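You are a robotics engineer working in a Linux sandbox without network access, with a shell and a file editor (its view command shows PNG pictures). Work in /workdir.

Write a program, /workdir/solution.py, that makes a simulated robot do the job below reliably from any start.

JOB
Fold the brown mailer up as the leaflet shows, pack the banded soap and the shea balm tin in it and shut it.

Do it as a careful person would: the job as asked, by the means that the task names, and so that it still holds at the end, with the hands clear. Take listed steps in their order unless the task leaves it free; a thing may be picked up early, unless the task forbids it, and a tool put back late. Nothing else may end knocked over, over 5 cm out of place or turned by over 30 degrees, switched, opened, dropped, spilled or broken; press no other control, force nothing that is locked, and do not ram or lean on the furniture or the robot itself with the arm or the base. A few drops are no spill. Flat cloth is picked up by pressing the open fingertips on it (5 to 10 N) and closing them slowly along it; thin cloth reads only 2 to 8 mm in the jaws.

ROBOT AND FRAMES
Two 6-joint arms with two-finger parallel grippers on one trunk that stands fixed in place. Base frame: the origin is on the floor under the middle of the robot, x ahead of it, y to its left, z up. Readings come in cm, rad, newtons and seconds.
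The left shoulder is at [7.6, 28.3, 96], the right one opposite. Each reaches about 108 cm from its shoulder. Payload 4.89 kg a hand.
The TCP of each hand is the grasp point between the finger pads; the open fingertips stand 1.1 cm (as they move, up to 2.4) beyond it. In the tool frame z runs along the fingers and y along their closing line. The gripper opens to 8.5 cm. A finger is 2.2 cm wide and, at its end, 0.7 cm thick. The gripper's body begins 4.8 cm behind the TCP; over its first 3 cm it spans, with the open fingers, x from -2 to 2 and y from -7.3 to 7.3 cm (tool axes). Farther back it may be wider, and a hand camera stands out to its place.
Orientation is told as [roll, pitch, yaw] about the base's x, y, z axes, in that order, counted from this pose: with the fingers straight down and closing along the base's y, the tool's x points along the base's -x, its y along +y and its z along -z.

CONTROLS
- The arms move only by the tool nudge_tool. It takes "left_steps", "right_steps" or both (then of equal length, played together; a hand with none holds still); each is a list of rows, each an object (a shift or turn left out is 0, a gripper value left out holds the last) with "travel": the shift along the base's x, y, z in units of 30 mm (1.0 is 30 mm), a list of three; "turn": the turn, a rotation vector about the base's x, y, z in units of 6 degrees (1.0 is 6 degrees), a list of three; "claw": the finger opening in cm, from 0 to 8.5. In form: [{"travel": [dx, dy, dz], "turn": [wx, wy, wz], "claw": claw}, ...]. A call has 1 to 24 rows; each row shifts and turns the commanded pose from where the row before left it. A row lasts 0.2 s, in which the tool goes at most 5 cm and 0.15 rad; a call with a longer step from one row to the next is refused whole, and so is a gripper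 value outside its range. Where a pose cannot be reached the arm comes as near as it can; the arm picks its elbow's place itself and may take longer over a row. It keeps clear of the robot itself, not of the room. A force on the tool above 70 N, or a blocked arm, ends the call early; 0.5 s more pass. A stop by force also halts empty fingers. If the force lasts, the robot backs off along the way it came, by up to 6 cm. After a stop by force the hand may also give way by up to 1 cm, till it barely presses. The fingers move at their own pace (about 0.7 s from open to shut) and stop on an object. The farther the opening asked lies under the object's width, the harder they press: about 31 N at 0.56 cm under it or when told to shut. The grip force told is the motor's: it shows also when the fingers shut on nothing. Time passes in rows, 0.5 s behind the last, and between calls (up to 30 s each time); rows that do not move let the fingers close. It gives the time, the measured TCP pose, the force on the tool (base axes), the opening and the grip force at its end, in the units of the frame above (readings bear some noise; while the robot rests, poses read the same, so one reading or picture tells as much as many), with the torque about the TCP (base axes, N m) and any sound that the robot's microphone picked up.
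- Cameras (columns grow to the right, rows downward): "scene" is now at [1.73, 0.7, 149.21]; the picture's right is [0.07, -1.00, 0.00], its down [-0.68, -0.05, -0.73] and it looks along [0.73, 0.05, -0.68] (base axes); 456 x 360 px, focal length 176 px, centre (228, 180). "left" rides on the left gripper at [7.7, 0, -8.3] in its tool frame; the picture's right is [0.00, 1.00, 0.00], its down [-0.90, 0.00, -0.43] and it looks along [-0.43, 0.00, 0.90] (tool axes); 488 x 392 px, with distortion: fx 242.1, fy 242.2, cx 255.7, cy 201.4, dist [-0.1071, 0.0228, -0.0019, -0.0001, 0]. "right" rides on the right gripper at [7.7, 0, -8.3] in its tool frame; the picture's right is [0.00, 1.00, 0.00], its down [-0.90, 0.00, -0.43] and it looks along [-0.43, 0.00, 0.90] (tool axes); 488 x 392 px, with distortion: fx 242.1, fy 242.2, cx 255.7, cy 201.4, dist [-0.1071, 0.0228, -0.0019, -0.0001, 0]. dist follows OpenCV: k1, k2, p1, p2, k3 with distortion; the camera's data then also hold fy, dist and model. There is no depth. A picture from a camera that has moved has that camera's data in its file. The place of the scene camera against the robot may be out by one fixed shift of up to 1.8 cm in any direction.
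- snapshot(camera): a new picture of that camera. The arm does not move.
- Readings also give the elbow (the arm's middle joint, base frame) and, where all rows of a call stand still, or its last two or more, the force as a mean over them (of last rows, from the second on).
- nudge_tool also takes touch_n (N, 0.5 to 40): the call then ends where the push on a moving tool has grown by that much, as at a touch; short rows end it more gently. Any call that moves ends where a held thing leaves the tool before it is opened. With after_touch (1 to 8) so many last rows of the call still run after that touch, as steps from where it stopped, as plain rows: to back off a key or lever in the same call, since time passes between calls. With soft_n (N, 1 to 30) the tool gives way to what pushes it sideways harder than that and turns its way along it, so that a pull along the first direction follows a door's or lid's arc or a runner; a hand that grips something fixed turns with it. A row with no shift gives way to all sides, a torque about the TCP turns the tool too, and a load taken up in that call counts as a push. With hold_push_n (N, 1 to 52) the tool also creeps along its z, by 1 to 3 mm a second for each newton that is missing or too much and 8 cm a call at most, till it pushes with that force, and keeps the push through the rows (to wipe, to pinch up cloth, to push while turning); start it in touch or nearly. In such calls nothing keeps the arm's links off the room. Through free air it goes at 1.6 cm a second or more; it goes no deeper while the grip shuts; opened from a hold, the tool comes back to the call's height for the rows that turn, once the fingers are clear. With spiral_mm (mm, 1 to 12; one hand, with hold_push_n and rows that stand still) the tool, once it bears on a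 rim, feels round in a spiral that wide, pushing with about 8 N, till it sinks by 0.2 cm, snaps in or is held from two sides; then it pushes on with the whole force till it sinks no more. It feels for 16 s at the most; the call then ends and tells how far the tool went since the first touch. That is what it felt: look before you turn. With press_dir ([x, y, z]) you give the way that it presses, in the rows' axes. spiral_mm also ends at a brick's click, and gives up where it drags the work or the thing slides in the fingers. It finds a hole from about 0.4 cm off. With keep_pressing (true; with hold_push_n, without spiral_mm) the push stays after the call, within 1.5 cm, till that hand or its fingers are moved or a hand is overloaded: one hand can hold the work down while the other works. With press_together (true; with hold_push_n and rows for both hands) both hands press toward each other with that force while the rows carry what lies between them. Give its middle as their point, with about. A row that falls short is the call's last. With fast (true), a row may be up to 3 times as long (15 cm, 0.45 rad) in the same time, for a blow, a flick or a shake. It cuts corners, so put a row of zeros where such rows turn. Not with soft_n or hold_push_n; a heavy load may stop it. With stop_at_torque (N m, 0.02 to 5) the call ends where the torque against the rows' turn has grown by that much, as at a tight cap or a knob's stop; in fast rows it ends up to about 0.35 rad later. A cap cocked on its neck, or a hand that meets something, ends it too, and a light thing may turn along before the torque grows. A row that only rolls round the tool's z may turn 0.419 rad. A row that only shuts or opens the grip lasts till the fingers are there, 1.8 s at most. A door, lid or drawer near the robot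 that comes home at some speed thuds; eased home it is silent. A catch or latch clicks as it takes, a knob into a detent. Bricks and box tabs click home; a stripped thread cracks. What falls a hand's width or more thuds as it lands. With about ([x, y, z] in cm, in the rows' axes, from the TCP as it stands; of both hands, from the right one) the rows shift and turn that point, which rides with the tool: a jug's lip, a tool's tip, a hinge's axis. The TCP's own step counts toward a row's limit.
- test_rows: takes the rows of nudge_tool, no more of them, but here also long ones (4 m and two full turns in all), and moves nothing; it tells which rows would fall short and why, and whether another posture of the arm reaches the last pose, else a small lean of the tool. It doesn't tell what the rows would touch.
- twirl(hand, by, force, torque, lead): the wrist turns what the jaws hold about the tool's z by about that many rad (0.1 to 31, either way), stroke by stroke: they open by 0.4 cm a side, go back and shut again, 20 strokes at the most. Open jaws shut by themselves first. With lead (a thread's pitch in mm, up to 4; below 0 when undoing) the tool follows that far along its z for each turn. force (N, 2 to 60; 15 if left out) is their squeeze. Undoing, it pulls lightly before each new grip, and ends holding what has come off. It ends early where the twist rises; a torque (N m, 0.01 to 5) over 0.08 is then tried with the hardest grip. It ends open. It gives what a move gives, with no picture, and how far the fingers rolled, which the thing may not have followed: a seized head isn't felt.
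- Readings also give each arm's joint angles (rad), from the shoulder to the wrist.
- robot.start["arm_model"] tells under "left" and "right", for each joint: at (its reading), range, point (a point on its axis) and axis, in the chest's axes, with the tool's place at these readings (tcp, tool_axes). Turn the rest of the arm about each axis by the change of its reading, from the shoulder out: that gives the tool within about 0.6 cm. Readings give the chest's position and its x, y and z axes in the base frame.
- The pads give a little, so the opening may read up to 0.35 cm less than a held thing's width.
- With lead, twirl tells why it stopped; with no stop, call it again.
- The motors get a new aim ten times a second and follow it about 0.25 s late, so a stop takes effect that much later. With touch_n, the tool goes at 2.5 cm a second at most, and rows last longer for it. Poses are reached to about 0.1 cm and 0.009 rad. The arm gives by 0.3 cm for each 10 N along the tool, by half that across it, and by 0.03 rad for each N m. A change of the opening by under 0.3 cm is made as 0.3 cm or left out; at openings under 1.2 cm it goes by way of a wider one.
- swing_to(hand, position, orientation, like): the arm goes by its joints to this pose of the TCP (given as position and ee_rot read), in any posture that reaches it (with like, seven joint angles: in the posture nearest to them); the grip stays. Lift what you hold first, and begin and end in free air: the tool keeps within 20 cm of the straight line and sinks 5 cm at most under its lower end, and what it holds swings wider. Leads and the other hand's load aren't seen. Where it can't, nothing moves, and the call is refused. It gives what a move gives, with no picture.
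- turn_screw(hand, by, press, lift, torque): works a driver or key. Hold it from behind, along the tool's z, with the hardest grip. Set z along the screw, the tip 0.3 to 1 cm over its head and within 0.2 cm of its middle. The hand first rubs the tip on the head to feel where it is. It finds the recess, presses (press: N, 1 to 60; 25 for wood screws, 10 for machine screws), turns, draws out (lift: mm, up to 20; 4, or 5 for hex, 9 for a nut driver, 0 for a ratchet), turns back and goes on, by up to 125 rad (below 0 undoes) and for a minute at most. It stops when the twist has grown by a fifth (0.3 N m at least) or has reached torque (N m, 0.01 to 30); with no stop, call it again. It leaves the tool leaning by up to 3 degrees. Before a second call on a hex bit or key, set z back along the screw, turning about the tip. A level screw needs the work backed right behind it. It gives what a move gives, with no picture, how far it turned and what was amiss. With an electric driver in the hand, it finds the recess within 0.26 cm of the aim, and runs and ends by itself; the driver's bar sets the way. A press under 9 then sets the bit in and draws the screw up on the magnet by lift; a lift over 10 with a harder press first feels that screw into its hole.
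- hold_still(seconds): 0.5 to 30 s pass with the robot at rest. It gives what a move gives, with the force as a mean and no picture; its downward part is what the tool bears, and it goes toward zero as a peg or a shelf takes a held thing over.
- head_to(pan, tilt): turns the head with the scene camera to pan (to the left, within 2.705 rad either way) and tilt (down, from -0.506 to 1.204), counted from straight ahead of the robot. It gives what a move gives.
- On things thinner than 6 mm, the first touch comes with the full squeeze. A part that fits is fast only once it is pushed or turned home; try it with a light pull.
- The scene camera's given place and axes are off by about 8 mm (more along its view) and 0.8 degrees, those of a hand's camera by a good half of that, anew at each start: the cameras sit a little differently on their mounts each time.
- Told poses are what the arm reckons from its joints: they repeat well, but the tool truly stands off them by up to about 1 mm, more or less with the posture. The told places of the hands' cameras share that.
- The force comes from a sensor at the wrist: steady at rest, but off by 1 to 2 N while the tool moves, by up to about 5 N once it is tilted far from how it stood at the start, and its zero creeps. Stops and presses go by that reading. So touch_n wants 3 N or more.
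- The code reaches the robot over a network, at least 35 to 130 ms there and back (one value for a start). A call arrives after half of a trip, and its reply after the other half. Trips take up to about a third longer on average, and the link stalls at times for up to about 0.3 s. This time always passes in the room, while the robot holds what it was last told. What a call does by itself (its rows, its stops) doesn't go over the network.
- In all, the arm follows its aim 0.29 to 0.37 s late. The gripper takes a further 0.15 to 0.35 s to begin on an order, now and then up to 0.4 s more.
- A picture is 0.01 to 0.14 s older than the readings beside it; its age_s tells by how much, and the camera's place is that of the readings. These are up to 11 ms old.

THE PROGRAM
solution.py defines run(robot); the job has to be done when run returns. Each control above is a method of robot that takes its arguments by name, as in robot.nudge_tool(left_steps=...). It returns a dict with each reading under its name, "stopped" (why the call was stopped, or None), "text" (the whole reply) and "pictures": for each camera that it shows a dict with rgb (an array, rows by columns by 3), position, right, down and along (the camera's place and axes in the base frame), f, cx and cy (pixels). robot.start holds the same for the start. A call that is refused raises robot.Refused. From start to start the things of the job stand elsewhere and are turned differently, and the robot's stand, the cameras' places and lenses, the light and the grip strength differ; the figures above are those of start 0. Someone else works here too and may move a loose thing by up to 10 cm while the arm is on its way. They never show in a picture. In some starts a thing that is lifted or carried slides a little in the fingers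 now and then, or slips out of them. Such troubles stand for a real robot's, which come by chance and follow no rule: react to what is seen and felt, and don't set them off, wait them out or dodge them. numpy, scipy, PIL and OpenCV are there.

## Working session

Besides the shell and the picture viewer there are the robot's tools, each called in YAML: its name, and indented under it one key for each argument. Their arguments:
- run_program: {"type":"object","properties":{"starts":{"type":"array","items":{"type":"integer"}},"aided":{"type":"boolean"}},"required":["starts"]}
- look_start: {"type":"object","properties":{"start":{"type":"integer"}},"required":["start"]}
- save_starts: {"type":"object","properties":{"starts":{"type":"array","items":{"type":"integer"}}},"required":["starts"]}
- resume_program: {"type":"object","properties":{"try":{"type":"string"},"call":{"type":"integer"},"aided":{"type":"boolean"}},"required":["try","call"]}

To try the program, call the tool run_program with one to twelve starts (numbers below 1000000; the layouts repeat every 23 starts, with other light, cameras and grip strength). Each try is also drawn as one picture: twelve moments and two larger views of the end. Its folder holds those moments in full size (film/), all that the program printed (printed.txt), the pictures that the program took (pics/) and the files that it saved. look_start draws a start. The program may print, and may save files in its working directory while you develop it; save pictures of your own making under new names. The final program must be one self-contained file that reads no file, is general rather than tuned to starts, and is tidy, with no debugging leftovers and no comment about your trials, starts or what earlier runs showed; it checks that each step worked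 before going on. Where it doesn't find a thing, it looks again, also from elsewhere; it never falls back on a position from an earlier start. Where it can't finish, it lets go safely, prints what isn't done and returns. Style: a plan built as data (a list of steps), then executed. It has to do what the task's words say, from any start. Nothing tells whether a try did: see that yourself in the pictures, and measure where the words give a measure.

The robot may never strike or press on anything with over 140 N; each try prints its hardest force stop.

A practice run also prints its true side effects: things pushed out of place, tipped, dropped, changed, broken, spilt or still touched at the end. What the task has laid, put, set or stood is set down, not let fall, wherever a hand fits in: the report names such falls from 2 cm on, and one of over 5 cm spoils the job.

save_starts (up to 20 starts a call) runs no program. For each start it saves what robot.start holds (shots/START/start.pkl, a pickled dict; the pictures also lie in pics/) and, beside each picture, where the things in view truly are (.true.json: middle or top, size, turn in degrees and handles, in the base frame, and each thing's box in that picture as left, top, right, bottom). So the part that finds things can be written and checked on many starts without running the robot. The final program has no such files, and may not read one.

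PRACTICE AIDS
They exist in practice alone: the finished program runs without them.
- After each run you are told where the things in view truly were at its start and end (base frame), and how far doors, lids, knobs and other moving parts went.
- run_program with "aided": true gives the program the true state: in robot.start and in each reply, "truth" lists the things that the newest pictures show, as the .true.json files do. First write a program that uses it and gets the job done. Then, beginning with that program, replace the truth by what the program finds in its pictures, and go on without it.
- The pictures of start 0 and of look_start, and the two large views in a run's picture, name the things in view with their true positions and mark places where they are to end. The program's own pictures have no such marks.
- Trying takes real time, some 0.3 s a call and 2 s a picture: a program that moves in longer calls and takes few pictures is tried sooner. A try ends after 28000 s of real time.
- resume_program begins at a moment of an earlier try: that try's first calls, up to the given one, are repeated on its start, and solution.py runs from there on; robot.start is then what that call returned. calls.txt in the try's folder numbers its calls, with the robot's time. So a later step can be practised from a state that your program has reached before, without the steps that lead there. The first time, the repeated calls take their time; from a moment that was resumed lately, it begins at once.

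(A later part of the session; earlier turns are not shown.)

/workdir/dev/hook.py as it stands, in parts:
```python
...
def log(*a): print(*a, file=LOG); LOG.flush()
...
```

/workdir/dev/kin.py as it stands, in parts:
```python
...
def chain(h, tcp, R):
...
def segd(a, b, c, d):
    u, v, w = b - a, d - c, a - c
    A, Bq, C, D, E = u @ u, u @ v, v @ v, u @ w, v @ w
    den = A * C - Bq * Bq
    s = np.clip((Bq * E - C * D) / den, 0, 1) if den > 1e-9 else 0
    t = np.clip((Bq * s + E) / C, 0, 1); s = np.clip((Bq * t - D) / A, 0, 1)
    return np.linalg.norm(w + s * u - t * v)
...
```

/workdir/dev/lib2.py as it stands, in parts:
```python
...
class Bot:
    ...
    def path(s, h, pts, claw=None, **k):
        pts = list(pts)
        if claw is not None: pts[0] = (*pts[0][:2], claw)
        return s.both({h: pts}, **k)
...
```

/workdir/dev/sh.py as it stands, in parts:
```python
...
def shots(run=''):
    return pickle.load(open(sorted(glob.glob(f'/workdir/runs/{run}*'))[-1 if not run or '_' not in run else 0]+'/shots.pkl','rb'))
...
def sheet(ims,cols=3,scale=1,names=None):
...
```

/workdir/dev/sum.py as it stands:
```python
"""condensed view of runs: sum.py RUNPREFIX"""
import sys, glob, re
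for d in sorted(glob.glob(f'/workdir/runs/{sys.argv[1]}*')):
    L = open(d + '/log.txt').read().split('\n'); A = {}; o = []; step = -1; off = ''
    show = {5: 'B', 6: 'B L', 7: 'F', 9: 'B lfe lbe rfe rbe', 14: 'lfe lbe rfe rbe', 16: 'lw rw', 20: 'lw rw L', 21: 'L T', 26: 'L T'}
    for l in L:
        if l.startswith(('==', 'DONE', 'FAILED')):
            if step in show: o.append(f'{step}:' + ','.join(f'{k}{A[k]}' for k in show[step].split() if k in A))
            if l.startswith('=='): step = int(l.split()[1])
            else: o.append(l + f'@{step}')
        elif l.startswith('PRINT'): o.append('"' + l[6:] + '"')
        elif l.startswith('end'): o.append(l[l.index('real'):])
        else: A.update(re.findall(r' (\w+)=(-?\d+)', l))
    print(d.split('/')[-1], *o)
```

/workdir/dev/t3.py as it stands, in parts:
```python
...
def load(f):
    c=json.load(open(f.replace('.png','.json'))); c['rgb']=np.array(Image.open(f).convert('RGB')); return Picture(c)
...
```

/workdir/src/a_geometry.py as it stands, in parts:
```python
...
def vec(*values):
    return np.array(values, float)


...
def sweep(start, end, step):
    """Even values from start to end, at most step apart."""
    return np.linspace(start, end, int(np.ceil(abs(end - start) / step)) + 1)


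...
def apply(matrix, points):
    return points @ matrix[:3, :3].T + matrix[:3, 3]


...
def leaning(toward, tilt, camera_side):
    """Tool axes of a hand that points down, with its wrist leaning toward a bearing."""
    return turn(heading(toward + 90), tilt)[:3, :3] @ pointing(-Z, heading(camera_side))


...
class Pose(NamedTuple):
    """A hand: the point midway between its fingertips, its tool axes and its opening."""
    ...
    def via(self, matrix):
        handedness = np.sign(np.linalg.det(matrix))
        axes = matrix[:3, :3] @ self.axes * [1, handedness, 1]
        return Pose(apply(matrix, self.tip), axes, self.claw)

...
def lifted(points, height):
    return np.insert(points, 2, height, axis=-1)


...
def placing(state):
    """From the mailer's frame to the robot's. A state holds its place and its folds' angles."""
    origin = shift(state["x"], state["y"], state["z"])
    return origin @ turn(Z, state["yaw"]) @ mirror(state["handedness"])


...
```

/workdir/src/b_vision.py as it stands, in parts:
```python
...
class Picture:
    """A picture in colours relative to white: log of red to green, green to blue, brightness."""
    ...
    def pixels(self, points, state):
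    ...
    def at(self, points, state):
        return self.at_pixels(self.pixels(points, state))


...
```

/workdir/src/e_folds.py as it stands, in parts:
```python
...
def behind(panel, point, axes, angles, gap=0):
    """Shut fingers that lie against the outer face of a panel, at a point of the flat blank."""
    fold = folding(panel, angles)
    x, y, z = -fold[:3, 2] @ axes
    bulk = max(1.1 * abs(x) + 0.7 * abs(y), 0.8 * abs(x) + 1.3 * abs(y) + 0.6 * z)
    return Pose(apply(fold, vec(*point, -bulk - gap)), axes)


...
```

run_program:
  starts: [4,7,9,12,21,23]
  aided: true

```text
start 4: the program ran to its end; ended at 208 s after 81 calls; force stops 1, the hardest at 70 N; side effects: none; picture: runs/045_start4/film.png
truly, at the start (base frame, cm): brown mailer middle [79.2, 14.1, 74.2], turned -37.0 degrees; banded soap middle [94.1, 7.8, 75.3], turned -30.0 degrees; brown mailer inside top [79.5, 14.5, 74.3], turned -37.0 degrees; shea balm tin middle [94.5, 19.7, 75.2], turned -77.0 degrees; brown mailer left inner wall middle [64.8, 25.1, 74.2], turned to -0.0 degrees (shut 90.0, open 0.0); brown mailer left back ear middle [75.5, 26.9, 74.1], turned to 0.0 degrees (shut 90.0, open 0.0); brown mailer left wall top middle [67.3, 23.2, 74.2], turned to -0.0 degrees (shut 90.0, open 0.0); brown mailer left lid wing middle [81.1, 32.8, 74.1], turned to 0.0 degrees (shut 90.0, open 0.0); brown mailer left outer wall middle [69.9, 21.3, 74.2], turned to -0.0 degrees (shut 90.0, open 0.0); gift tray middle [49.5, 60.1, 75.4], turned -45.0 degrees; brown mailer left front ear middle [65.9, 14.4, 74.2], turned to -0.0 degrees (shut 90.0, open 0.0); brown mailer lid middle [88.9, 26.8, 74.1], turned to 0.0 degrees (shut 90.0, open 0.0); brown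 mailer back wall middle [84.1, 20.6, 74.1], turned to 0.0 degrees (shut 90.0, open 0.0); brown mailer front wall middle [74.3, 7.8, 74.2], turned to -0.0 degrees (shut 90.0, open 0.0); brown mailer tuck flap middle [93.4, 32.8, 74.1], turned to -0.0 degrees (shut 90.0, open 0.0); brown mailer right front ear middle [83.0, 1.3, 74.2], turned to -0.0 degrees (shut 90.0, open 0.0)
truly, at the end (base frame, cm): brown mailer middle [83.0, 15.6, 74.1], turned -59.0 degrees; banded soap middle [73.2, 53.7, 75.0], turned 0.0 degrees; brown mailer inside top [83.4, 15.8, 74.3], turned -59.0 degrees; shea balm tin middle [81.0, 45.7, 74.9], turned -57.0 degrees; brown mailer left lid wing middle [82.3, 26.6, 85.0], turned to 8.4 degrees (shut 90.0, open 0.0); brown mailer lid middle [87.6, 18.4, 84.9], turned to -8.7 degrees (shut 90.0, open 0.0); brown mailer front wall middle [78.1, 12.7, 77.0], turned to 77.8 degrees (shut 90.0, open 0.0); brown mailer tuck flap middle [88.3, 18.8, 92.4], turned to -1.3 degrees (shut 90.0, open 0.0); brown mailer left front ear middle [72.5, 21.9, 76.8], turned to -0.9 degrees (shut 90.0, open 0.0); brown mailer back wall middle [87.3, 18.2, 77.1], turned to 92.8 degrees (shut 90.0, open 0.0); brown mailer left back ear middle [83.5, 27.7, 77.0], turned to -44.6 degrees (shut 90.0, open 0.0); brown mailer left outer wall middle [77.0, 25.7, 74.2], turned to 0.4 degrees (shut 90.0, open 0.0); brown mailer right front ear middle [83.6, 3.5, 76.8], turned to -0.9 degrees (shut 90.0, open 0.0); brown mailer left wall top middle [75.3, 28.5, 74.2], turned to 0.2 degrees (shut 90.0, open 0.0); brown mailer right lid wing middle [92.7, 10.0, 84.9], turned to 0.2 degrees (shut 90.0, open 0.0); brown mailer left inner wall middle [73.7, 31.2, 74.2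], turned to -0.1 degrees (shut 90.0, open 0.0)
truly, parts that move: brown mailer left inner wall turns from 90 (shut) to 0 (open) degrees: -0 at the start, -0.1 to -0 on the way, -0.1 at the end; brown mailer left back ear turns from 90 (shut) to 0 (open) degrees: 0 at the start, -78 to 0 on the way, -44.6 at the end; brown mailer left wall top turns from 90 (shut) to 0 (open) degrees: -0 at the start, -0 to 0.3 on the way, 0.2 at the end; brown mailer left lid wing turns from 90 (shut) to 0 (open) degrees: 0 at the start, -5.4 to 40 on the way, 8.4 at the end; brown mailer left outer wall turns from 90 (shut) to 0 (open) degrees: -0 at the start, -0.1 to 0.6 on the way, 0.4 at the end; brown mailer left front ear turns from 90 (shut) to 0 (open) degrees: -0 at the start, -6.1 to 0.1 on the way, -0.9 at the end; brown mailer lid turns from 90 (shut) to 0 (open) degrees: 0 at the start, -21.7 to 5.9 on the way, -8.7 at the end; brown mailer back wall turns from 90 (shut) to 0 (open) degrees: 0 at the start, -4.5 to 160.9 on the way, 92.8 at the end
raise the front wall: stopped in row 17 (left hand): the force on the tool passed its limit at 70 N (the readings are from after the stop); the commanded pose is now the measured one

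start 7: the program ran to its end; ended at 311 s after 120 calls; force stops 0; side effects: none; picture: runs/045_start7/film.png
truly, at the start (base frame, cm): brown mailer middle [73.8, 17.9, 74.1], turned -38.0 degrees; banded soap middle [104.8, 5.3, 75.0], turned 147.0 degrees; brown mailer inside top [74.0, 18.2, 74.3], turned -38.0 degrees; shea balm tin middle [95.7, 0.6, 74.9], turned 22.0 degrees; brown mailer left inner wall middle [59.5, 29.1, 74.1], turned to -0.0 degrees (shut 90.0, open 0.0); brown mailer left wall top middle [62.0, 27.2, 74.1], turned to -0.0 degrees (shut 90.0, open 0.0); brown mailer left outer wall middle [64.5, 25.2, 74.1], turned to -0.0 degrees (shut 90.0, open 0.0); brown mailer left front ear middle [60.5, 18.3, 74.1], turned to -0.0 degrees (shut 90.0, open 0.0); brown mailer left back ear middle [70.2, 30.8, 74.1], turned to 0.0 degrees (shut 90.0, open 0.0); gift tray middle [53.0, 49.5, 75.4], turned -45.0 degrees; brown mailer left lid wing middle [76.0, 36.5, 74.1], turned to 0.0 degrees (shut 90.0, open 0.0); brown mailer front wall middle [68.8, 11.6, 74.1], turned to 0.0 degrees (shut 90.0, open 0.0); brown mailer back wall middle [78.8, 24.3, 74.1], turned to -0.0 degrees (shut 90.0, open 0.0); brown mailer right front ear middle [77.3, 5.1, 74.1], turned to -0.0 degrees (shut 90.0, open 0.0); brown mailer lid middle [83.6, 30.5, 74.1], turned to -0.0 degrees (shut 90.0, open 0.0); brown mailer right outer wall middle [83.0, 10.7, 74.1], turned to -0.0 degrees (shut 90.0, open 0.0)
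truly, at the end (base frame, cm): brown mailer middle [70.7, 15.6, 74.2], turned -67.0 degrees; banded soap middle [78.9, 59.9, 75.0], turned -173.0 degrees; brown mailer inside top [71.0, 15.8, 74.3], turned -67.0 degrees; shea balm tin middle [78.8, 48.6, 74.9], turned 52.0 degrees; brown mailer left outer wall middle [66.0, 26.4, 74.1], turned to -0.0 degrees (shut 90.0, open 0.0); brown mailer left wall top middle [64.8, 29.4, 74.2], turned to 0.5 degrees (shut 90.0, open 0.0); brown mailer left front ear middle [59.2, 22.4, 74.2], turned to 0.0 degrees (shut 90.0, open 0.0); brown mailer left inner wall middle [63.5, 32.3, 74.2], turned to -0.0 degrees (shut 90.0, open 0.0); brown mailer left back ear middle [73.7, 28.6, 74.2], turned to 0.0 degrees (shut 90.0, open 0.0); brown mailer front wall middle [63.3, 12.5, 74.2], turned to 0.1 degrees (shut 90.0, open 0.0); brown mailer back wall middle [78.1, 18.8, 74.1], turned to 0.0 degrees (shut 90.0, open 0.0); brown mailer left lid wing middle [81.5, 30.9, 74.2], turned to 0.0 degrees (shut 90.0, open 0.0); brown mailer lid middle [85.3, 21.9, 74.2], turned to 0.0 degrees (shut 90.0, open 0.0); brown mailer right front ear middle [67.6, 2.6, 74.2], turned to 0.0 degrees (shut 90.0, open 0.0); brown mailer right outer wall middle [75.3, 4.8, 74.2], turned to 0.0 degrees (shut 90.0, open 0.0); brown mailer right back ear middle [82.1, 8.9, 74.2], turned to 0.0 degrees (shut 90.0, open 0.0)
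truly, parts that move: brown mailer left inner wall turns from 90 (shut) to 0 (open) degrees: -0 at the start, -0 to -0 on the way, -0 at the end; brown mailer left wall top turns from 90 (shut) to 0 (open) degrees: -0 at the start, -0 to 0.5 on the way, 0.5 at the end; brown mailer left outer wall turns from 90 (shut) to 0 (open) degrees: -0 at the start, -0 to -0 on the way, -0 at the end; brown mailer left front ear turns from 90 (shut) to 0 (open) degrees: -0 at the start, -0 to -0 on the way, 0 at the end; brown mailer left back ear turns from 90 (shut) to 0 (open) degrees: 0 at the start, 0 to 0 on the way, 0 at the end; brown mailer left lid wing turns from 90 (shut) to 0 (open) degrees: 0 at the start, 0 to 0 on the way, 0 at the end; brown mailer front wall turns from 90 (shut) to 0 (open) degrees: 0 at the start, 0 to 0.1 on the way, 0.1 at the end; brown mailer back wall turns from 90 (shut) to 0 (open) degrees: -0 at the start, -0 to -0 on the way, 0 at the end
clear the soap away: the banded soap is not in the fingers
slide the mailer to the table's edge: the mailer does not slide into place
slide the mailer to the table's edge: the mailer does not slide into place

start 9: the program ran to its end; ended at 498 s after 206 calls; force stops 0; side effects: none; picture: runs/045_start9/film.png
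truly, at the start (base frame, cm): brown mailer middle [83.2, 27.2, 74.1], turned -66.0 degrees; banded soap middle [106.2, 16.7, 75.0], turned 131.0 degrees; brown mailer inside top [83.5, 27.4, 74.3], turned -66.0 degrees; shea balm tin middle [90.3, 10.1, 75.2], turned -155.0 degrees; gift tray middle [56.6, 60.1, 75.4], turned -45.0 degrees; brown mailer left front ear middle [71.5, 33.7, 74.1], turned to -0.0 degrees (shut 90.0, open 0.0); brown mailer left inner wall middle [75.7, 43.7, 74.1], turned to 0.0 degrees (shut 90.0, open 0.0); brown mailer left wall top middle [77.0, 40.8, 74.1], turned to 0.0 degrees (shut 90.0, open 0.0); brown mailer left outer wall middle [78.3, 37.9, 74.1], turned to -0.0 degrees (shut 90.0, open 0.0)
truly, at the end (base frame, cm): brown mailer right wall top middle [82.2, 15.7, 79.9], turned to 91.0 degrees (shut 90.0, open 0.0); brown mailer right outer wall middle [82.3, 15.4, 77.1], turned to 89.5 degrees (shut 90.0, open 0.0); brown mailer right inner wall middle [82.1, 16.0, 77.1], turned to 88.3 degrees (shut 90.0, open 0.0); brown mailer left wall top middle [77.7, 32.1, 79.9], turned to 92.9 degrees (shut 90.0, open 0.0); brown mailer lid middle [80.0, 23.9, 79.8], turned to 90.7 degrees (shut 90.0, open 0.0); brown mailer front wall middle [75.0, 22.5, 77.0], turned to 89.2 degrees (shut 90.0, open 0.0); brown mailer tuck flap middle [75.2, 22.6, 77.1], turned to 88.8 degrees (shut 90.0, open 0.0); brown mailer left lid wing middle [78.0, 31.3, 77.7], turned to 92.4 degrees (shut 90.0, open 0.0); brown mailer left inner wall middle [77.8, 31.7, 77.1], turned to 86.4 degrees (shut 90.0, open 0.0); brown mailer left outer wall middle [77.6, 32.4, 77.1], turned to 89.5 degrees (shut 90.0, open 0.0); brown mailer back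 wall middle [84.9, 25.2, 77.1], turned to 91.2 degrees (shut 90.0, open 0.0); gift tray middle [56.6, 60.1, 75.4], turned -45.0 degrees
truly, parts that move: brown mailer left front ear turns from 90 (shut) to 0 (open) degrees: -0 at the start, -15 to 154.4 on the way, 89.4 at the end; brown mailer left inner wall turns from 90 (shut) to 0 (open) degrees: 0 at the start, 0 to 109.8 on the way, 86.4 at the end; brown mailer left wall top turns from 90 (shut) to 0 (open) degrees: 0 at the start, 0 to 98.5 on the way, 92.9 at the end; brown mailer left outer wall turns from 90 (shut) to 0 (open) degrees: -0 at the start, -0.1 to 90.5 on the way, 89.5 at the end; brown mailer back wall turns from 90 (shut) to 0 (open) degrees: -0 at the start, -4.3 to 160.4 on the way, 91.2 at the end; brown mailer left back ear turns from 90 (shut) to 0 (open) degrees: 0 at the start, -76.5 to 153.9 on the way, 89.5 at the end; brown mailer front wall turns from 90 (shut) to 0 (open) degrees: -0 at the start, -8.2 to 142.7 on the way, 89.2 at the end; brown mailer lid turns from 90 (shut) to 0 (open) degrees: -0 at the start, -47.8 to 90.7 on the way, 90.7 at the end

start 12: the program ran to its end; ended at 114 s after 50 calls; force stops 0; side effects: none; picture: runs/045_start12/film.png
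truly, at the start (base frame, cm): brown mailer middle [58.5, -33.5, 74.1], turned -58.0 degrees; banded soap middle [47.9, -63.0, 75.0], turned 23.0 degrees; brown mailer inside top [58.8, -33.3, 74.3], turned -58.0 degrees; shea balm tin middle [72.7, -57.0, 74.9], turned 132.0 degrees; brown mailer left inner wall middle [48.9, -18.2, 74.1], turned to -0.0 degrees (shut 90.0, open 0.0); brown mailer left back ear middle [59.5, -20.2, 74.1], turned to 0.0 degrees (shut 90.0, open 0.0); brown mailer left wall top middle [50.5, -20.8, 74.1], turned to -0.0 degrees (shut 90.0, open 0.0); brown mailer left lid wing middle [66.8, -16.8, 74.1], turned to 0.0 degrees (shut 90.0, open 0.0); brown mailer left outer wall middle [52.2, -23.6, 74.1], turned to -0.0 degrees (shut 90.0, open 0.0); gift tray middle [62.5, 7.5, 75.4], turned -90.0 degrees; brown mailer front wall middle [51.6, -37.8, 74.1], turned to 0.0 degrees (shut 90.0, open 0.0); brown mailer right front ear middle [57.4, -46.8, 74.1], turned to -0.0 degrees (shut 90.0, open 0.0); brown mailer left front ear middle [46.1, -28.6, 74.1], turned to -0.0 degrees (shut 90.0, open 0.0); brown mailer back wall middle [65.3, -29.3, 74.1], turned to -0.0 degrees (shut 90.0, open 0.0); brown mailer lid middle [72.0, -25.1, 74.1], turned to -0.0 degrees (shut 90.0, open 0.0); brown mailer right outer wall middle [64.7, -43.5, 74.1], turned to -0.0 degrees (shut 90.0, open 0.0)
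truly, at the end (base frame, cm): brown mailer middle [50.0, -35.0, 74.2], turned -91.0 degrees; banded soap middle [58.3, -62.6, 75.0], turned 33.0 degrees; brown mailer inside top [50.4, -35.0, 74.3], turned -91.0 degrees; shea balm tin middle [72.7, -57.0, 74.9], turned 132.0 degrees; brown mailer right lid wing middle [65.9, -44.9, 74.2], turned to 0.0 degrees (shut 90.0, open 0.0); brown mailer right back ear middle [57.8, -45.8, 74.2], turned to 0.0 degrees (shut 90.0, open 0.0); brown mailer left front ear middle [42.2, -24.2, 74.1], turned to 0.0 degrees (shut 90.0, open 0.0); brown mailer front wall middle [42.0, -34.9, 74.1], turned to -1.2 degrees (shut 90.0, open 0.0); brown mailer lid middle [66.0, -35.1, 74.2], turned to 0.1 degrees (shut 90.0, open 0.0); brown mailer right wall top middle [49.9, -50.0, 74.2], turned to 0.3 degrees (shut 90.0, open 0.0); brown mailer right inner wall middle [49.9, -53.1, 74.2], turned to 0.1 degrees (shut 90.0, open 0.0); brown mailer left outer wall middle [50.1, -23.2, 74.2], turned to -0.0 degrees (shut 90.0, open 0.0); brown mailer right outer wall middle [49.9, -46.7, 74.2], turned to -0.0 degrees (shut 90.0, open 0.0); brown mailer tuck flap middle [73.5, -35.2, 74.2], turned to 0.0 degrees (shut 90.0, open 0.0); brown mailer left wall top middle [50.1, -20.0, 74.2], turned to 0.0 degrees (shut 90.0, open 0.0); brown mailer back wall middle [58.1, -35.0, 74.2], turned to 0.0 degrees (shut 90.0, open 0.0)
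truly, parts that move: brown mailer left inner wall turns from 90 (shut) to 0 (open) degrees: -0 at the start, -0 to -0 on the way, 0 at the end; brown mailer left back ear turns from 90 (shut) to 0 (open) degrees: 0 at the start, 0 to 0 on the way, 0 at the end; brown mailer left wall top turns from 90 (shut) to 0 (open) degrees: -0 at the start, -0 to -0 on the way, 0 at the end; brown mailer left lid wing turns from 90 (shut) to 0 (open) degrees: 0 at the start, 0 to 0 on the way, 0 at the end; brown mailer left outer wall turns from 90 (shut) to 0 (open) degrees: -0 at the start, -0 to -0 on the way, -0 at the end; brown mailer front wall turns from 90 (shut) to 0 (open) degrees: 0 at the start, -2.4 to 0.2 on the way, -1.2 at the end; brown mailer right front ear turns from 90 (shut) to 0 (open) degrees: -0 at the start, -0 to 0.2 on the way, 0.2 at the end; brown mailer left front ear turns from 90 (shut) to 0 (open) degrees: -0 at the start, -0 to -0 on the way, 0 at the end
raise the back wall: the fingers missed the card

start 21: the program ran to its end; ended at 178 s after 92 calls; force stops 0; side effects: od soap on the floor; od soap was dropped, not set down; banded soap was let fall 72 cm into its place; picture: runs/045_start21/film.png
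truly, at the start (base frame, cm): brown mailer middle [57.0, -3.4, 74.2], turned -93.0 degrees; banded soap middle [69.3, -40.2, 75.0], turned 84.0 degrees; brown mailer inside top [57.4, -3.4, 74.3], turned -93.0 degrees; shea balm tin middle [63.4, -27.9, 74.9], turned 72.0 degrees; brown mailer left outer wall middle [57.5, 8.3, 74.2], turned to -0.0 degrees (shut 90.0, open 0.0); brown mailer left wall top middle [57.7, 11.5, 74.2], turned to -0.0 degrees (shut 90.0, open 0.0); brown mailer left front ear middle [49.6, 7.7, 74.2], turned to -0.0 degrees (shut 90.0, open 0.0); brown mailer right inner wall middle [56.2, -21.5, 74.2], turned to -0.0 degrees (shut 90.0, open 0.0); brown mailer left back ear middle [65.4, 7.0, 74.2], turned to -0.0 degrees (shut 90.0, open 0.0); brown mailer left inner wall middle [57.8, 14.7, 74.2], turned to -0.0 degrees (shut 90.0, open 0.0); brown mailer front wall middle [49.0, -3.1, 74.2], turned to -0.0 degrees (shut 90.0, open 0.0); brown mailer back wall middle [65.1, -3.8, 74.2], turned to -0.0 degrees (shut 90.0, open 0.0); brown mailer right wall top middle [56.3, -18.4, 74.2], turned to -0.0 degrees (shut 90.0, open 0.0); brown mailer left lid wing middle [73.4, 5.7, 74.2], turned to -0.0 degrees (shut 90.0, open 0.0); brown mailer right outer wall middle [56.5, -15.2, 74.2], turned to -0.0 degrees (shut 90.0, open 0.0); brown mailer lid middle [72.9, -4.1, 74.2], turned to 0.0 degrees (shut 90.0, open 0.0)
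truly, at the end (base frame, cm): brown mailer middle [57.0, -3.4, 74.2], turned -93.0 degrees; banded soap middle [59.0, -54.0, 1.0], turned 75.0 degrees; brown mailer inside top [57.4, -3.4, 74.3], turned -93.0 degrees; shea balm tin middle [57.3, -40.4, 74.9], turned 62.0 degrees; brown mailer left front ear middle [49.6, 7.7, 74.2], turned to -0.0 degrees (shut 90.0, open 0.0); brown mailer left inner wall middle [57.8, 14.7, 74.2], turned to -0.0 degrees (shut 90.0, open 0.0); brown mailer left wall top middle [57.7, 11.5, 74.2], turned to -0.0 degrees (shut 90.0, open 0.0); brown mailer left outer wall middle [57.5, 8.3, 74.2], turned to -0.0 degrees (shut 90.0, open 0.0); brown mailer front wall middle [49.0, -3.1, 74.2], turned to -0.0 degrees (shut 90.0, open 0.0); gift tray middle [62.5, 27.5, 75.4], turned -90.0 degrees; brown mailer left back ear middle [65.4, 7.0, 74.2], turned to -0.0 degrees (shut 90.0, open 0.0); brown mailer right front ear middle [48.6, -13.8, 74.2], turned to -0.0 degrees (shut 90.0, open 0.0); brown mailer back wall middle [65.1, -3.8, 74.2], turned to -0.0 degrees (shut 90.0, open 0.0); brown mailer right inner wall middle [56.2, -21.5, 74.2], turned to -0.0 degrees (shut 90.0, open 0.0)
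truly, parts that move: brown mailer left outer wall turns from 90 (shut) to 0 (open) degrees: -0 at the start, -0 to -0 on the way, -0 at the end; brown mailer left wall top turns from 90 (shut) to 0 (open) degrees: -0 at the start, -0 to -0 on the way, -0 at the end; brown mailer left front ear turns from 90 (shut) to 0 (open) degrees: -0 at the start, -0 to -0 on the way, -0 at the end; brown mailer right inner wall turns from 90 (shut) to 0 (open) degrees: -0 at the start, -0 to -0 on the way, -0 at the end; brown mailer left back ear turns from 90 (shut) to 0 (open) degrees: -0 at the start, -0 to -0 on the way, -0 at the end; brown mailer left inner wall turns from 90 (shut) to 0 (open) degrees: -0 at the start, -0 to -0 on the way, -0 at the end; brown mailer front wall turns from 90 (shut) to 0 (open) degrees: -0 at the start, -0 to -0 on the way, -0 at the end; brown mailer back wall turns from 90 (shut) to 0 (open) degrees: -0 at the start, -0 to -0 on the way, -0 at the end
clear the soap away: the banded soap is not where it was put
clear the soap away: the banded soap is not to be seen
clear the soap away: the banded soap is not to be seen
clear the soap away: the banded soap is not to be seen

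start 23: the program ran to its end; ended at 515 s after 208 calls; force stops 0; side effects: none; picture: runs/045_start23/film.png
truly, at the start (base frame, cm): brown mailer middle [73.8, 15.6, 74.1], turned -45.0 degrees; banded soap middle [102.3, 15.9, 75.0], turned -23.0 degrees; brown mailer inside top [74.0, 15.9, 74.3], turned -45.0 degrees; shea balm tin middle [81.1, -1.0, 75.1], turned 75.0 degrees; brown mailer left inner wall middle [61.0, 28.5, 74.1], turned to 0.0 degrees (shut 90.0, open 0.0); gift tray middle [49.5, 53.0, 75.4], turned -45.0 degrees; brown mailer left wall top middle [63.2, 26.2, 74.1], turned to 0.0 degrees (shut 90.0, open 0.0); brown mailer left outer wall middle [65.5, 24.0, 74.1], turned to -0.0 degrees (shut 90.0, open 0.0); brown mailer left back ear middle [71.8, 28.8, 74.1], turned to 0.0 degrees (shut 90.0, open 0.0); brown mailer left front ear middle [60.6, 17.7, 74.1], turned to -0.0 degrees (shut 90.0, open 0.0); brown mailer right front ear middle [75.7, 2.4, 74.1], turned to -0.0 degrees (shut 90.0, open 0.0); brown mailer left lid wing middle [78.2, 33.9, 74.1], turned to 0.0 degrees (shut 90.0, open 0.0); brown mailer front wall middle [68.1, 10.0, 74.1], turned to 0.0 degrees (shut 90.0, open 0.0); brown mailer back wall middle [79.5, 21.3, 74.1], turned to -0.0 degrees (shut 90.0, open 0.0)
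truly, at the end (base frame, cm): brown mailer right wall top middle [76.1, 7.6, 79.9], turned to 91.7 degrees (shut 90.0, open 0.0); brown mailer right outer wall middle [76.2, 7.2, 77.1], turned to 89.5 degrees (shut 90.0, open 0.0); brown mailer right lid wing middle [75.9, 8.4, 77.8], turned to 91.9 degrees (shut 90.0, open 0.0); brown mailer right inner wall middle [76.0, 7.9, 77.1], turned to 87.6 degrees (shut 90.0, open 0.0); brown mailer left wall top middle [71.6, 24.0, 79.9], turned to 92.8 degrees (shut 90.0, open 0.0); brown mailer lid middle [73.9, 15.8, 79.9], turned to 89.9 degrees (shut 90.0, open 0.0); brown mailer tuck flap middle [69.1, 14.5, 77.2], turned to 89.7 degrees (shut 90.0, open 0.0); brown mailer front wall middle [68.8, 14.4, 77.0], turned to 89.3 degrees (shut 90.0, open 0.0); brown mailer left lid wing middle [71.9, 23.1, 77.8], turned to 92.3 degrees (shut 90.0, open 0.0); brown mailer left inner wall middle [71.7, 23.6, 77.1], turned to 86.5 degrees (shut 90.0, open 0.0); brown mailer left outer wall middle [71.5, 24.3, 77.1], turned to 89.5 degrees (shut 90.0, open 0.0); brown mailer back wall middle [78.8, 17.1, 77.1], turned to 91.1 degrees (shut 90.0, open 0.0); gift tray middle [49.5, 53.0, 75.4], turned -45.0 degrees
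truly, parts that move: brown mailer left inner wall turns from 90 (shut) to 0 (open) degrees: 0 at the start, 0 to 109.3 on the way, 86.5 at the end; brown mailer left wall top turns from 90 (shut) to 0 (open) degrees: 0 at the start, 0 to 98.7 on the way, 92.8 at the end; brown mailer left outer wall turns from 90 (shut) to 0 (open) degrees: -0 at the start, -0.1 to 90.5 on the way, 89.5 at the end; brown mailer left back ear turns from 90 (shut) to 0 (open) degrees: 0 at the start, -76.9 to 156.3 on the way, 89.5 at the end; brown mailer left front ear turns from 90 (shut) to 0 (open) degrees: -0 at the start, -15 to 158.9 on the way, 89.4 at the end; brown mailer right front ear turns from 90 (shut) to 0 (open) degrees: -0 at the start, -15 to 160.7 on the way, 89.4 at the end; brown mailer left lid wing turns from 90 (shut) to 0 (open) degrees: 0 at the start, -6.9 to 158.5 on the way, 92.3 at the end; brown mailer front wall turns from 90 (shut) to 0 (open) degrees: 0 at the start, -8 to 142.7 on the way, 89.3 at the end
```

```bash
cd /workdir && python3 dev/sum.py 045
```

```text
045_start12 "raise the back wall: the fingers missed the card" 5: FAILED@5 real 182 s
045_start21 "clear the soap away: the banded soap is not where it was put" "clear the soap away: the banded soap is not to be seen" "clear the soap away: the banded soap is not to be seen" "clear the soap away: the banded soap is not to be seen" FAILED@3 real 254 s
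045_start23 5:B61 6:B96,L-8 7:F73 9:B87,lfe93,lbe91,rfe-4,rbe-44 14:lfe89,lbe89,rfe94,rbe91 16:lw8,rw92 20:lw92,rw92,L-9 21:L-25,T61 26:L90,T90 DONE@26 real 982 s
045_start4 5:B62 6:B97,L-9 "raise the front wall: stopped in row 17 (left hand): the force on the tool passed its limit at 70 N (the readings are from after the stop); the commanded pose is now the measured one" 7:F78 FAILED@7 real 355 s
045_start7 "clear the soap away: the banded soap is not in the fingers" "slide the mailer to the table's edge: the mailer does not slide into place" "slide the mailer to the table's edge: the mailer does not slide into place" FAILED@4 real 442 s
045_start9 5:B60 6:B96,L-8 7:F72 9:B86,lfe90,lbe89,rfe-4,rbe-44 14:lfe90,lbe89,rfe91,rbe94 16:lw10,rw93 20:lw92,rw93,L-9 21:L-26,T61 26:L91,T89 DONE@26 real 893 s
```

```bash
cd /workdir && cat > dev/seg.sh <<'E'
#!/bin/bash
# seg.sh RUN FROM TO
awk -v a=$2 -v b=$3 '/^==/{s=$2} s>=a && s<=b' /workdir/runs/$1/log.txt | grep -v "snap$" | sed -E 's/ [a-z_:]+:?[0-9]?:([0-9]+) / L\1 /' | cut -c1-170
E
chmod +x dev/seg.sh; dev/seg.sh 045_start4 4 7; dev/seg.sh 045_start12 4 5; dev/seg.sh 045_start7 3 4 | head -42
```

```text
== 4 slide the mailer to the table's edge (call 38)
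#39 L656 N(-0.1 2.6 36.4)
#41 L1001 N(13.5 0.0 0.2) OFF(-1.8 -2.7 y-12 t0)
#42 L1001 N(13.6 -0.7 6.1) OFF(-2.1 -3.1 y-14 t0)
#43 L656 N(-0.0 2.5 36.4)
#45 L1001 N(-15.8 -0.9 0.0) n[0 -2 4] OFF(-0.4 2.3 y-10 t0)
#46 L1001 N(-17.0 6.2 5.9) OFF(-0.5 5.6 y-24 t0)
#47 L656 N(0.0 2.4 36.3)
#49 L1001 N(-12.5 4.3 0.0) n[-2 1 3] OFF(2.2 -0.7 y3 t0)
#50 L1001 N(-12.8 4.5 5.8)
#51 L656 N(-1.5 -0.2 36.1)
#53 L1001 N(14.3 4.6 6.1) OFF(-0.7 -0.8 y-2 t0)
#54 L656 N(-1.8 -0.0 36.1)
== 5 raise the back wall (call 55)
#56 L1094 N(-14.0 16.3 4.4) w7.56 F(6.9 -9.4 1.8) OFF(-0.1 -0.1 y0 t0)
#57 L1096 F(6.9 -9.4 0.0) OFF(0.1 -0.4 y1 t14) F=-4 ro=2
#58 L1097 N(-9.0 16.3 4.4) w7.56 n[-3 1 0] B=-2
#59 L1098 N(-8.9 16.3 4.4) w0.29 OFF(0.0 -0.4 y1 t10) F=-8 B=-4 ro=4 lw=32
#60 L1099 N(-9.0 16.3 1.2) w0.29 n[-3 1 2] F(6.9 -9.4 2.6) OFF(0.0 -0.5 y1 t0) F=-1 B=-0 ro=1 lw=40
#61 L1014 F(2.4 -4.1 1.7)
#62 L1015 n[-3 2 1] F(2.4 -4.1 1.2) f[0 -2 22]
#63 L1102 N(-9.4 -2.6 8.4) w0.29 n[0 -16 22] f[-7 4 20] OFF(-0.1 -0.2 y-1 t0) F=1 B=130 L=6 lw=-5
#64 L1103 N(-9.1 6.9 11.3) w0.29 n[6 6 21] f[-7 3 21] B=78 L=-2 lw=27
#65 L1104 N(-9.2 6.9 11.4) w4.00 f[-7 3 21] B=74 L=1 lw=10
#66 L1105 N(-14.3 5.8 15.3) w4.00 f[-6 3 22] B=62
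== 6 crease the back wall (call 66)
#67 L1115 N(-4.1 11.8 3.4) f[-5 1 22]
#68 L1116 N(-4.1 0.7 1.8) n[-2 2 27] f[-4 1 21] B=160 L=-21 T=-2 lbe=-75 rbe=-75
#69 L1117 n[-2 1 27] f[-3 1 20] lbe=-78 rbe=-78
#70 L1118 N(-15.9 10.3 9.4) f[-5 1 22] B=97 L=-9 lbe=-45 rbe=-45
#71 L1120 N(-21.9 -2.0 15.9) F(8.3 -14.0 2.9) OFF(0.1 -0.3 y-1 t0)
#72 L656 N(-7.9 -6.6 26.3)
== 7 raise the front wall (call 73)
#74 L1014 N(0.1 2.4 1.3) OFF(-0.0 -0.1 y0 t0) B=94
#75 L1015 N(0.1 2.4 0.6) n[-5 -3 23]
#76 L1134 n[-5 -4 24] F(5.0 -9.5 -2.6)
#77 L1135 n[-4 -1 5] F(5.0 -1.8 3.2) OFF(0.0 0.4 y2 t0) F=136 lfe=-6 rfe=-6 stopped in row 17 (left hand): the force on the tool passed its limit at 70 N (the readings ar
PRINT raise the front wall: stopped in row 17 (left hand): the force on the tool passed its limit at 70 N (the readings are from after the stop); the commanded pose is no
#78 L1297 N(0.2 2.5 0.8) w2.03 n[-2 0 4]
#79 L1299 N(-2.7 1.0 10.7) w2.00 lfe=-4 rfe=-4
#80 L1297 F(4.9 -1.8 3.0) w2.00 OFF(0.2 4.0 y16 t0) F=81 B=93 lfe=-1 rfe=-1
#81 L1299 F(6.1 -5.1 12.9) w2.00 F=78
FAILED
end F=78 ro=1 B=93 lw=10 L=-9 T=-2 lbe=-45 rbe=-45 lfe=-1 rfe=-1 real 355 s
== 4 slide the mailer to the table's edge (call 27)
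#28 L656 N(0.1 2.6 36.4)
#30 L1001 N(-13.4 -0.2 0.3) n[0 3 7] OFF(1.2 -1.8 y-11 t0)
#31 L1001 N(-10.8 -7.9 6.1) OFF(2.9 -4.3 y-23 t0)
#32 L656 N(0.0 2.7 36.4)
#34 L1001 N(12.3 4.2 6.0) OFF(-2.8 -0.9 y4 t0)
#35 L656 N(0.0 2.6 36.4)
#37 L1001 N(-13.5 0.2 0.2) n[-0 2 3] OFF(1.6 -2.5 y-12 t0)
#38 L1001 N(-13.7 -0.6 6.0) OFF(1.8 -2.9 y-13 t0)
#39 L656 N(0.1 2.5 36.5)
== 5 raise the back wall (call 40)
#41 L1094 N(-14.3 15.8 14.6) w7.48 F(11.4 -14.3 10.7) OFF(-0.0 -0.1 y0 t0)
#42 L1094 N(-13.9 16.1 4.6) w7.48 F(7.0 -9.3 1.6)
#43 L1096 F(7.0 -9.3 0.9) F=-2
#44 L1097 N(-8.9 16.2 4.7) w7.48
#45 L1098 N(-8.9 16.2 4.6)
#46 L1099 N(-8.9 16.2 1.4) F(7.0 -9.3 3.5)
PRINT raise the back wall: the fingers missed the card
#47 L1297 N(-8.9 16.2 1.5) w1.96
#48 L1299 N(-13.5 16.1 10.3) w2.00
#49 L1297 F(7.0 -9.3 3.4) w2.00
#50 L1299 F(9.2 -13.3 12.3) w2.00
FAILED
end F=-2 real 182 s
== 3 clear the soap away (call 25)
#26 L656 N(25.9 7.0 15.7)
#28 L656 N(26.1 7.5 15.8)
#30 L863 N(29.5 9.3 5.6) w7.84
#32 L867 N(32.3 9.5 1.8) w7.84
#33 L868 N(32.9 9.5 1.2) w4.99
#34 L880 N(24.3 13.5 3.9) w3.75 soap(29.5 10.7 1.0 y7 t0) LEFT-TOOL
#35 L880 N(-21.4 36.7 4.0) w3.75 F(-1.8 -47.5 28.0)
PRINT clear the soap away: the banded soap is not in the fingers
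#36 L1297 N(-21.6 36.5 4.2) w5.77
#37 L1299 N(-24.6 33.5 13.5) w5.77
#38 L656 N(20.4 10.4 15.6)
#39 L656 N(26.1 7.3 15.7)
#41 L656 N(25.1 9.1 16.2)
#43 L863 N(27.9 10.6 5.9) w7.81
#45 L867 N(30.2 10.9 1.6) w7.81
#46 L868 N(30.6 10.9 1.0) w5.05
#47 L880 N(-19.1 35.7 3.8) w4.99 soap(-20.0 34.9 4.0 y44 t2)
#48 L880 N(-21.2 36.9 3.8) w4.99 soap(-22.2 36.0 3.9 y45 t2)
#49 L882 N(-21.2 36.9 0.9) w4.99 soap(-22.2 36.0 1.1 y45 t0) touch
#50 L883 N(-21.3 36.8 1.1) w6.04
#51 L884 N(-24.9 33.1 8.5) w6.04
== 4 slide the mailer to the table's edge (call 52)
#53 L656 N(-0.0 2.3 36.5)
#55 L1001 N(13.4 -0.5 0.3) n[0 2 3] OFF(-0.5 -1.1 y-5 t0)
#56 L1001 N(10.8 -8.1 6.2) OFF(-1.4 -2.8 y-13 t0)
#57 L656 N(0.1 2.4 36.6)
#59 L1001 N(13.8 0.6 0.3) OFF(-0.5 -0.8 y-4 t0)
#60 L1001 N(13.4 -2.3 6.2) OFF(-0.7 -1.6 y-7 t0)
#61 L656 N(0.1 2.4 36.6)
#63 L1001 N(-11.3 -2.4 0.3) OFF(1.9 1.7 y-0 t0)
#64 L1001 N(-10.4 -1.2 6.2) OFF(2.2 2.1 y-0 t0)
#65 L656 N(0.1 2.5 36.5)
#67 L1001 N(12.5 0.4 0.3) n[-0 1 3] OFF(-1.1 -1.1 y-5 t0)
#68 L1001 N(12.5 -0.3 6.2) OFF(-1.2 -1.3 y-6 t0)
#69 L656 N(0.1 2.5 36.7)
#71 L1001 N(14.4 3.0 0.3) OFF(-0.0 -0.3 y-1 t0)
#72 L1001 N(14.4 3.1 6.2)
#73 L656 N(0.0 2.5 36.7)
#75 L1001 N(-12.0 -3.0 0.4) OFF(-0.0 -0.1 y0 t0)
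#76 L1001 N(-12.0 -3.0 6.3)
#77 L656 N(0.1 2.4 36.7)
```

```bash
cd /workdir && sed -n 14,34p dev/e2.py | cut -c1-220; cat > /tmp/s4.py <<'E'
import sys; sys.path.insert(0,'/workdir/dev'); import kin
exec(open('/workdir/dev/sh.py').read())
def finger(angle,az,u=5):
    axes = leaning(az, np.interp(angle, (30, 140), (60, 35)), az)
    return behind("front", (u, -9.45), axes, {"front": angle})
for run,az in (('045_start4',-70),('045_start23',-70),('045_start9',-68),('044_start8',-67)):
    F=placing(pickle.loads(pickle.load(open(f'runs/{run}/marks.pkl','rb'))[7])[2]['state'])
    ch=lambda h,p: kin.chain(h,p.via(F).tcp,p.via(F).axes)
    a,b=ch('right',finger(155,az)),ch('left',Pose(vec(0,2.4,0.6),leaning(210,32,270)))
    print(run,round(a['slack'],1),[(round(float(g),1),i,j) for g,i,j in sorted((kin.segd(p[0],p[1],q[0],q[1])-p[2]-q[2],i,j) for i,p in a['caps'].items() for j,q in b['caps'].items())[:4]])
E
python3 /tmp/s4.py; ls runs/045_start4/film runs/045_start12/film
```

```text
def table_pose(b):
    g = b.T['gift tray']; e = cis(g['yaw'])
    return (complex(*b.o[:2]) - complex(*g['centre'][:2])) / e + 18j, np.angle(complex(*b.M[:2, 0]) / e)
def place(b):
    P = pushes(); T = np.array([p[3] for p in P]); D = np.array([p[5] for p in P]); S = np.array([p[4] for p in P])
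    cost = lambda z, y: np.sqrt(((z.imag - 9) / 0.5) ** 2 + ((np.degrees(y) + 30) / 2.5) ** 2 + (np.maximum(0, abs(z.real - 39) - 2) / 1) ** 2)
    for i in range(7):
        b.refit(); z, y = table_pose(b); log('pose', np.round(z, 1), np.degrees(y).round(1))
        if cost(z, y) < 1 or (b.dry and i): break
        z1, y1 = z + D * np.exp(1j * y), y + T
        z2, y2 = z1[:, None] + D * np.exp(1j * y1[:, None]), y1[:, None] + T
        c = np.minimum(cost(z1, y1), (cost(z2, y2) + 0.02 * S).min(1) + 0.5) + 0.02 * S + 0.02 * cost(z1, y1) + 10 * ((z1.imag < 5) | (z1.real < 32.5))
        k = np.argmin(c); q, mid, centre, t, s, _ = P[k]; log('push', q, s, 'expect', np.round(z1[k], 1), np.degrees(y1[k]).round(1))
        p = q - complex(1.1 * np.sign(cd(mid)), 0.7 * np.sign(sd(mid))); p0 = p - 0.8 * cis(mid); R = lean(0, 0, 180)
        v = lambda p, h: vec(p.real, p.imag, h)
        pts = [(v(p0, 8), R), (v(p0, 1), R), (v(p0, 0.0), R), (v(p0, 0.0), R)]
        pts += [(v(centre + (p - centre) * np.exp(1j * a), 0.0), rz(np.degrees(a)) @ R) for a in np.linspace(0, t, int(s / 1.0) + 2)]
        e, Re = pts[-1]; back = v(-0.4 * cis(mid) * np.exp(1j * t), 0)
        b.path('left', pts + [(e, Re), (e + back, Re), (e + back + 8 * Z, Re)], claw=0, tag='push')
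def main(b):
    place(b)
045_start4 16.9 [(2.6, 'link', 'cam'), (3.8, 'body', 'link'), (4.0, 'link', 'link'), (4.3, 'link', 'body')]
045_start23 22.8 [(2.6, 'link', 'cam'), (3.8, 'body', 'link'), (4.0, 'link', 'link'), (4.3, 'link', 'body')]
045_start9 12.5 [(2.9, 'link', 'cam'), (3.9, 'body', 'link'), (4.1, 'link', 'link'), (4.5, 'fing', 'fing')]
044_start8 17.7 [(3.0, 'link', 'cam'), (4.0, 'body', 'link'), (4.2, 'link', 'link'), (4.5, 'fing', 'fing')]
runs/045_start12/film:
00_0s.png
01_18s.png
02_24s.png
03_39s.png
04_50s.png
05_57s.png
06_69s.png
07_75s.png
08_90s.png
09_102s.png
10_108s.png
11_114s.png

runs/045_start4/film:
00_0s.png
01_16s.png
02_37s.png
03_48s.png
04_60s.png
05_75s.png
06_97s.png
07_111s.png
08_130s.png
09_148s.png
10_186s.png
11_208s.png
```

```bash
cd /workdir && cat > /tmp/ov.py <<'E'
exec(open('/workdir/dev/sh.py').read())
ims=[]
for run in ('045_start21','045_start12','045_start4','045_start7','045_start9','045_start23'):
    d=pickle.loads(pickle.load(open(f'runs/{run}/marks.pkl','rb'))[2])[2]; p=Picture(d['overview'])
    xs=sweep(-60,60,0.5); g=lifted(np.dstack(np.meshgrid(xs,sweep(60,-10,0.5))),0)
    im=cv2.remap(p.shot['rgb'],np.float32(p.pixels(apply(d['table'],g),d['state'])),None,cv2.INTER_LINEAR)
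    strip=lifted(np.dstack(np.meshgrid(xs,sweep(2,26,0.5))),0); b=p.at(apply(d['table'],strip),d['state'])[...,2]
    step=np.median(b[:,4:]-b[:,:-4],axis=0); k=[i for i in range(3,len(step)-3) if abs(step[i])>0.04 and abs(step[i])==abs(step[i-3:i+4]).max()]
    print(run,[(float(xs[i+2]),round(float(step[i]),2)) for i in k]); ims.append(im)
sheet(ims,3,1.5)
E
python3 /tmp/ov.py
```

```text
045_start21 [(-55.5, -0.15), (-53.5, 0.2), (-45.0, 0.29), (-26.0, -0.08), (-12.5, -0.04), (-10.0, -0.06), (-8.0, 0.07), (10.0, 0.07), (21.0, -0.86), (24.5, 0.24), (27.0, -0.15), (34.5, -0.12), (42.0, 1.57)]
045_start12 [(-54.5, 0.14), (-51.5, -0.12), (-49.5, 0.18), (-35.5, 0.27), (-9.0, -0.08), (-4.5, -0.05), (-1.5, -0.05), (7.0, 0.06), (9.0, 0.05), (15.0, 0.1), (19.0, 0.08), (31.0, -1.09), (35.0, 0.22), (37.0, -0.12), (42.0, 0.06), (44.5, -0.15), (50.0, -0.55), (52.0, 1.1)]
045_start4 [(-47.5, -0.19), (-43.5, 1.12), (-14.0, -0.09), (-10.5, -0.06), (10.0, 0.07), (14.5, -0.05), (23.0, -0.22), (39.0, -0.14), (41.0, 0.11), (44.0, -0.11)]
045_start7 [(-54.5, 0.05), (-48.0, -1.23), (-40.5, 0.14), (-37.5, -0.04), (-30.5, -0.21), (-27.0, 1.06), (-13.0, -0.11), (-10.0, -0.05), (-8.0, 0.04), (10.0, 0.06), (25.5, -0.08), (39.5, -0.28), (51.0, -0.17), (56.5, -0.13)]
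045_start9 [(-53.5, -1.14), (-51.0, 0.6), (-45.0, 0.14), (-42.5, -0.04), (-38.0, 0.12), (-36.0, -0.2), (-32.0, 1.09), (-14.5, -0.05), (15.5, 0.15), (20.5, 0.08), (34.5, -0.28), (46.5, -0.17), (52.0, -0.14)]
045_start23 [(-52.5, 0.6), (-47.0, 0.13), (-44.0, -0.04), (-39.5, 0.13), (-37.5, -0.21), (-33.5, 1.08), (-12.0, -0.07), (-9.5, -0.05), (-7.5, 0.04), (9.5, 0.06), (12.5, 0.04), (20.5, 0.14), (32.5, -0.29), (45.0, -0.17), (50.5, -0.12)]
```

View /workdir/v/a.png

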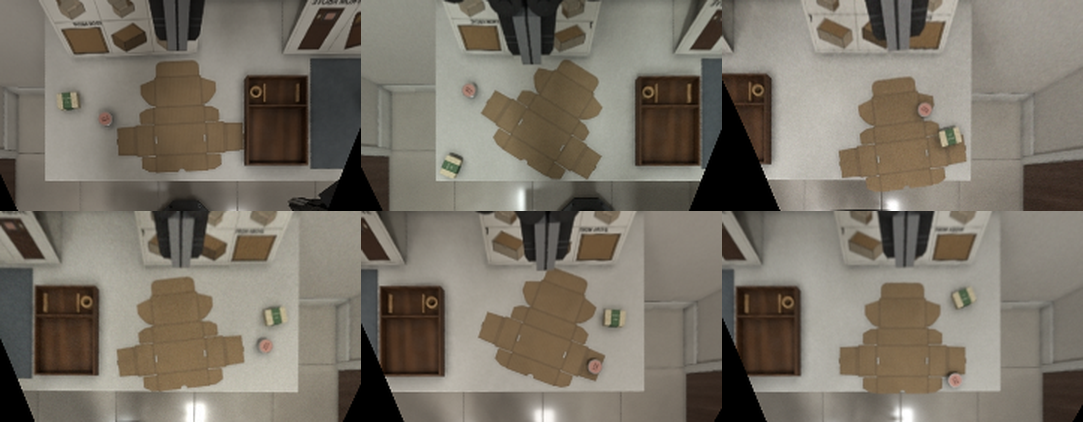

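```bash
cd /workdir
python3 - <<'E'
exec(open('dev/sh.py').read())
S=[s for s in shots('045_start23') if any('confirm' in w or 'lies_in' in w for w in s['who'])]
sheet([s['shot']['rgb'][::-1,::-1][60:330,64:424] for s in S],4,0.95,[s['n'] for s in S])
E
```

```text
(no output)
```

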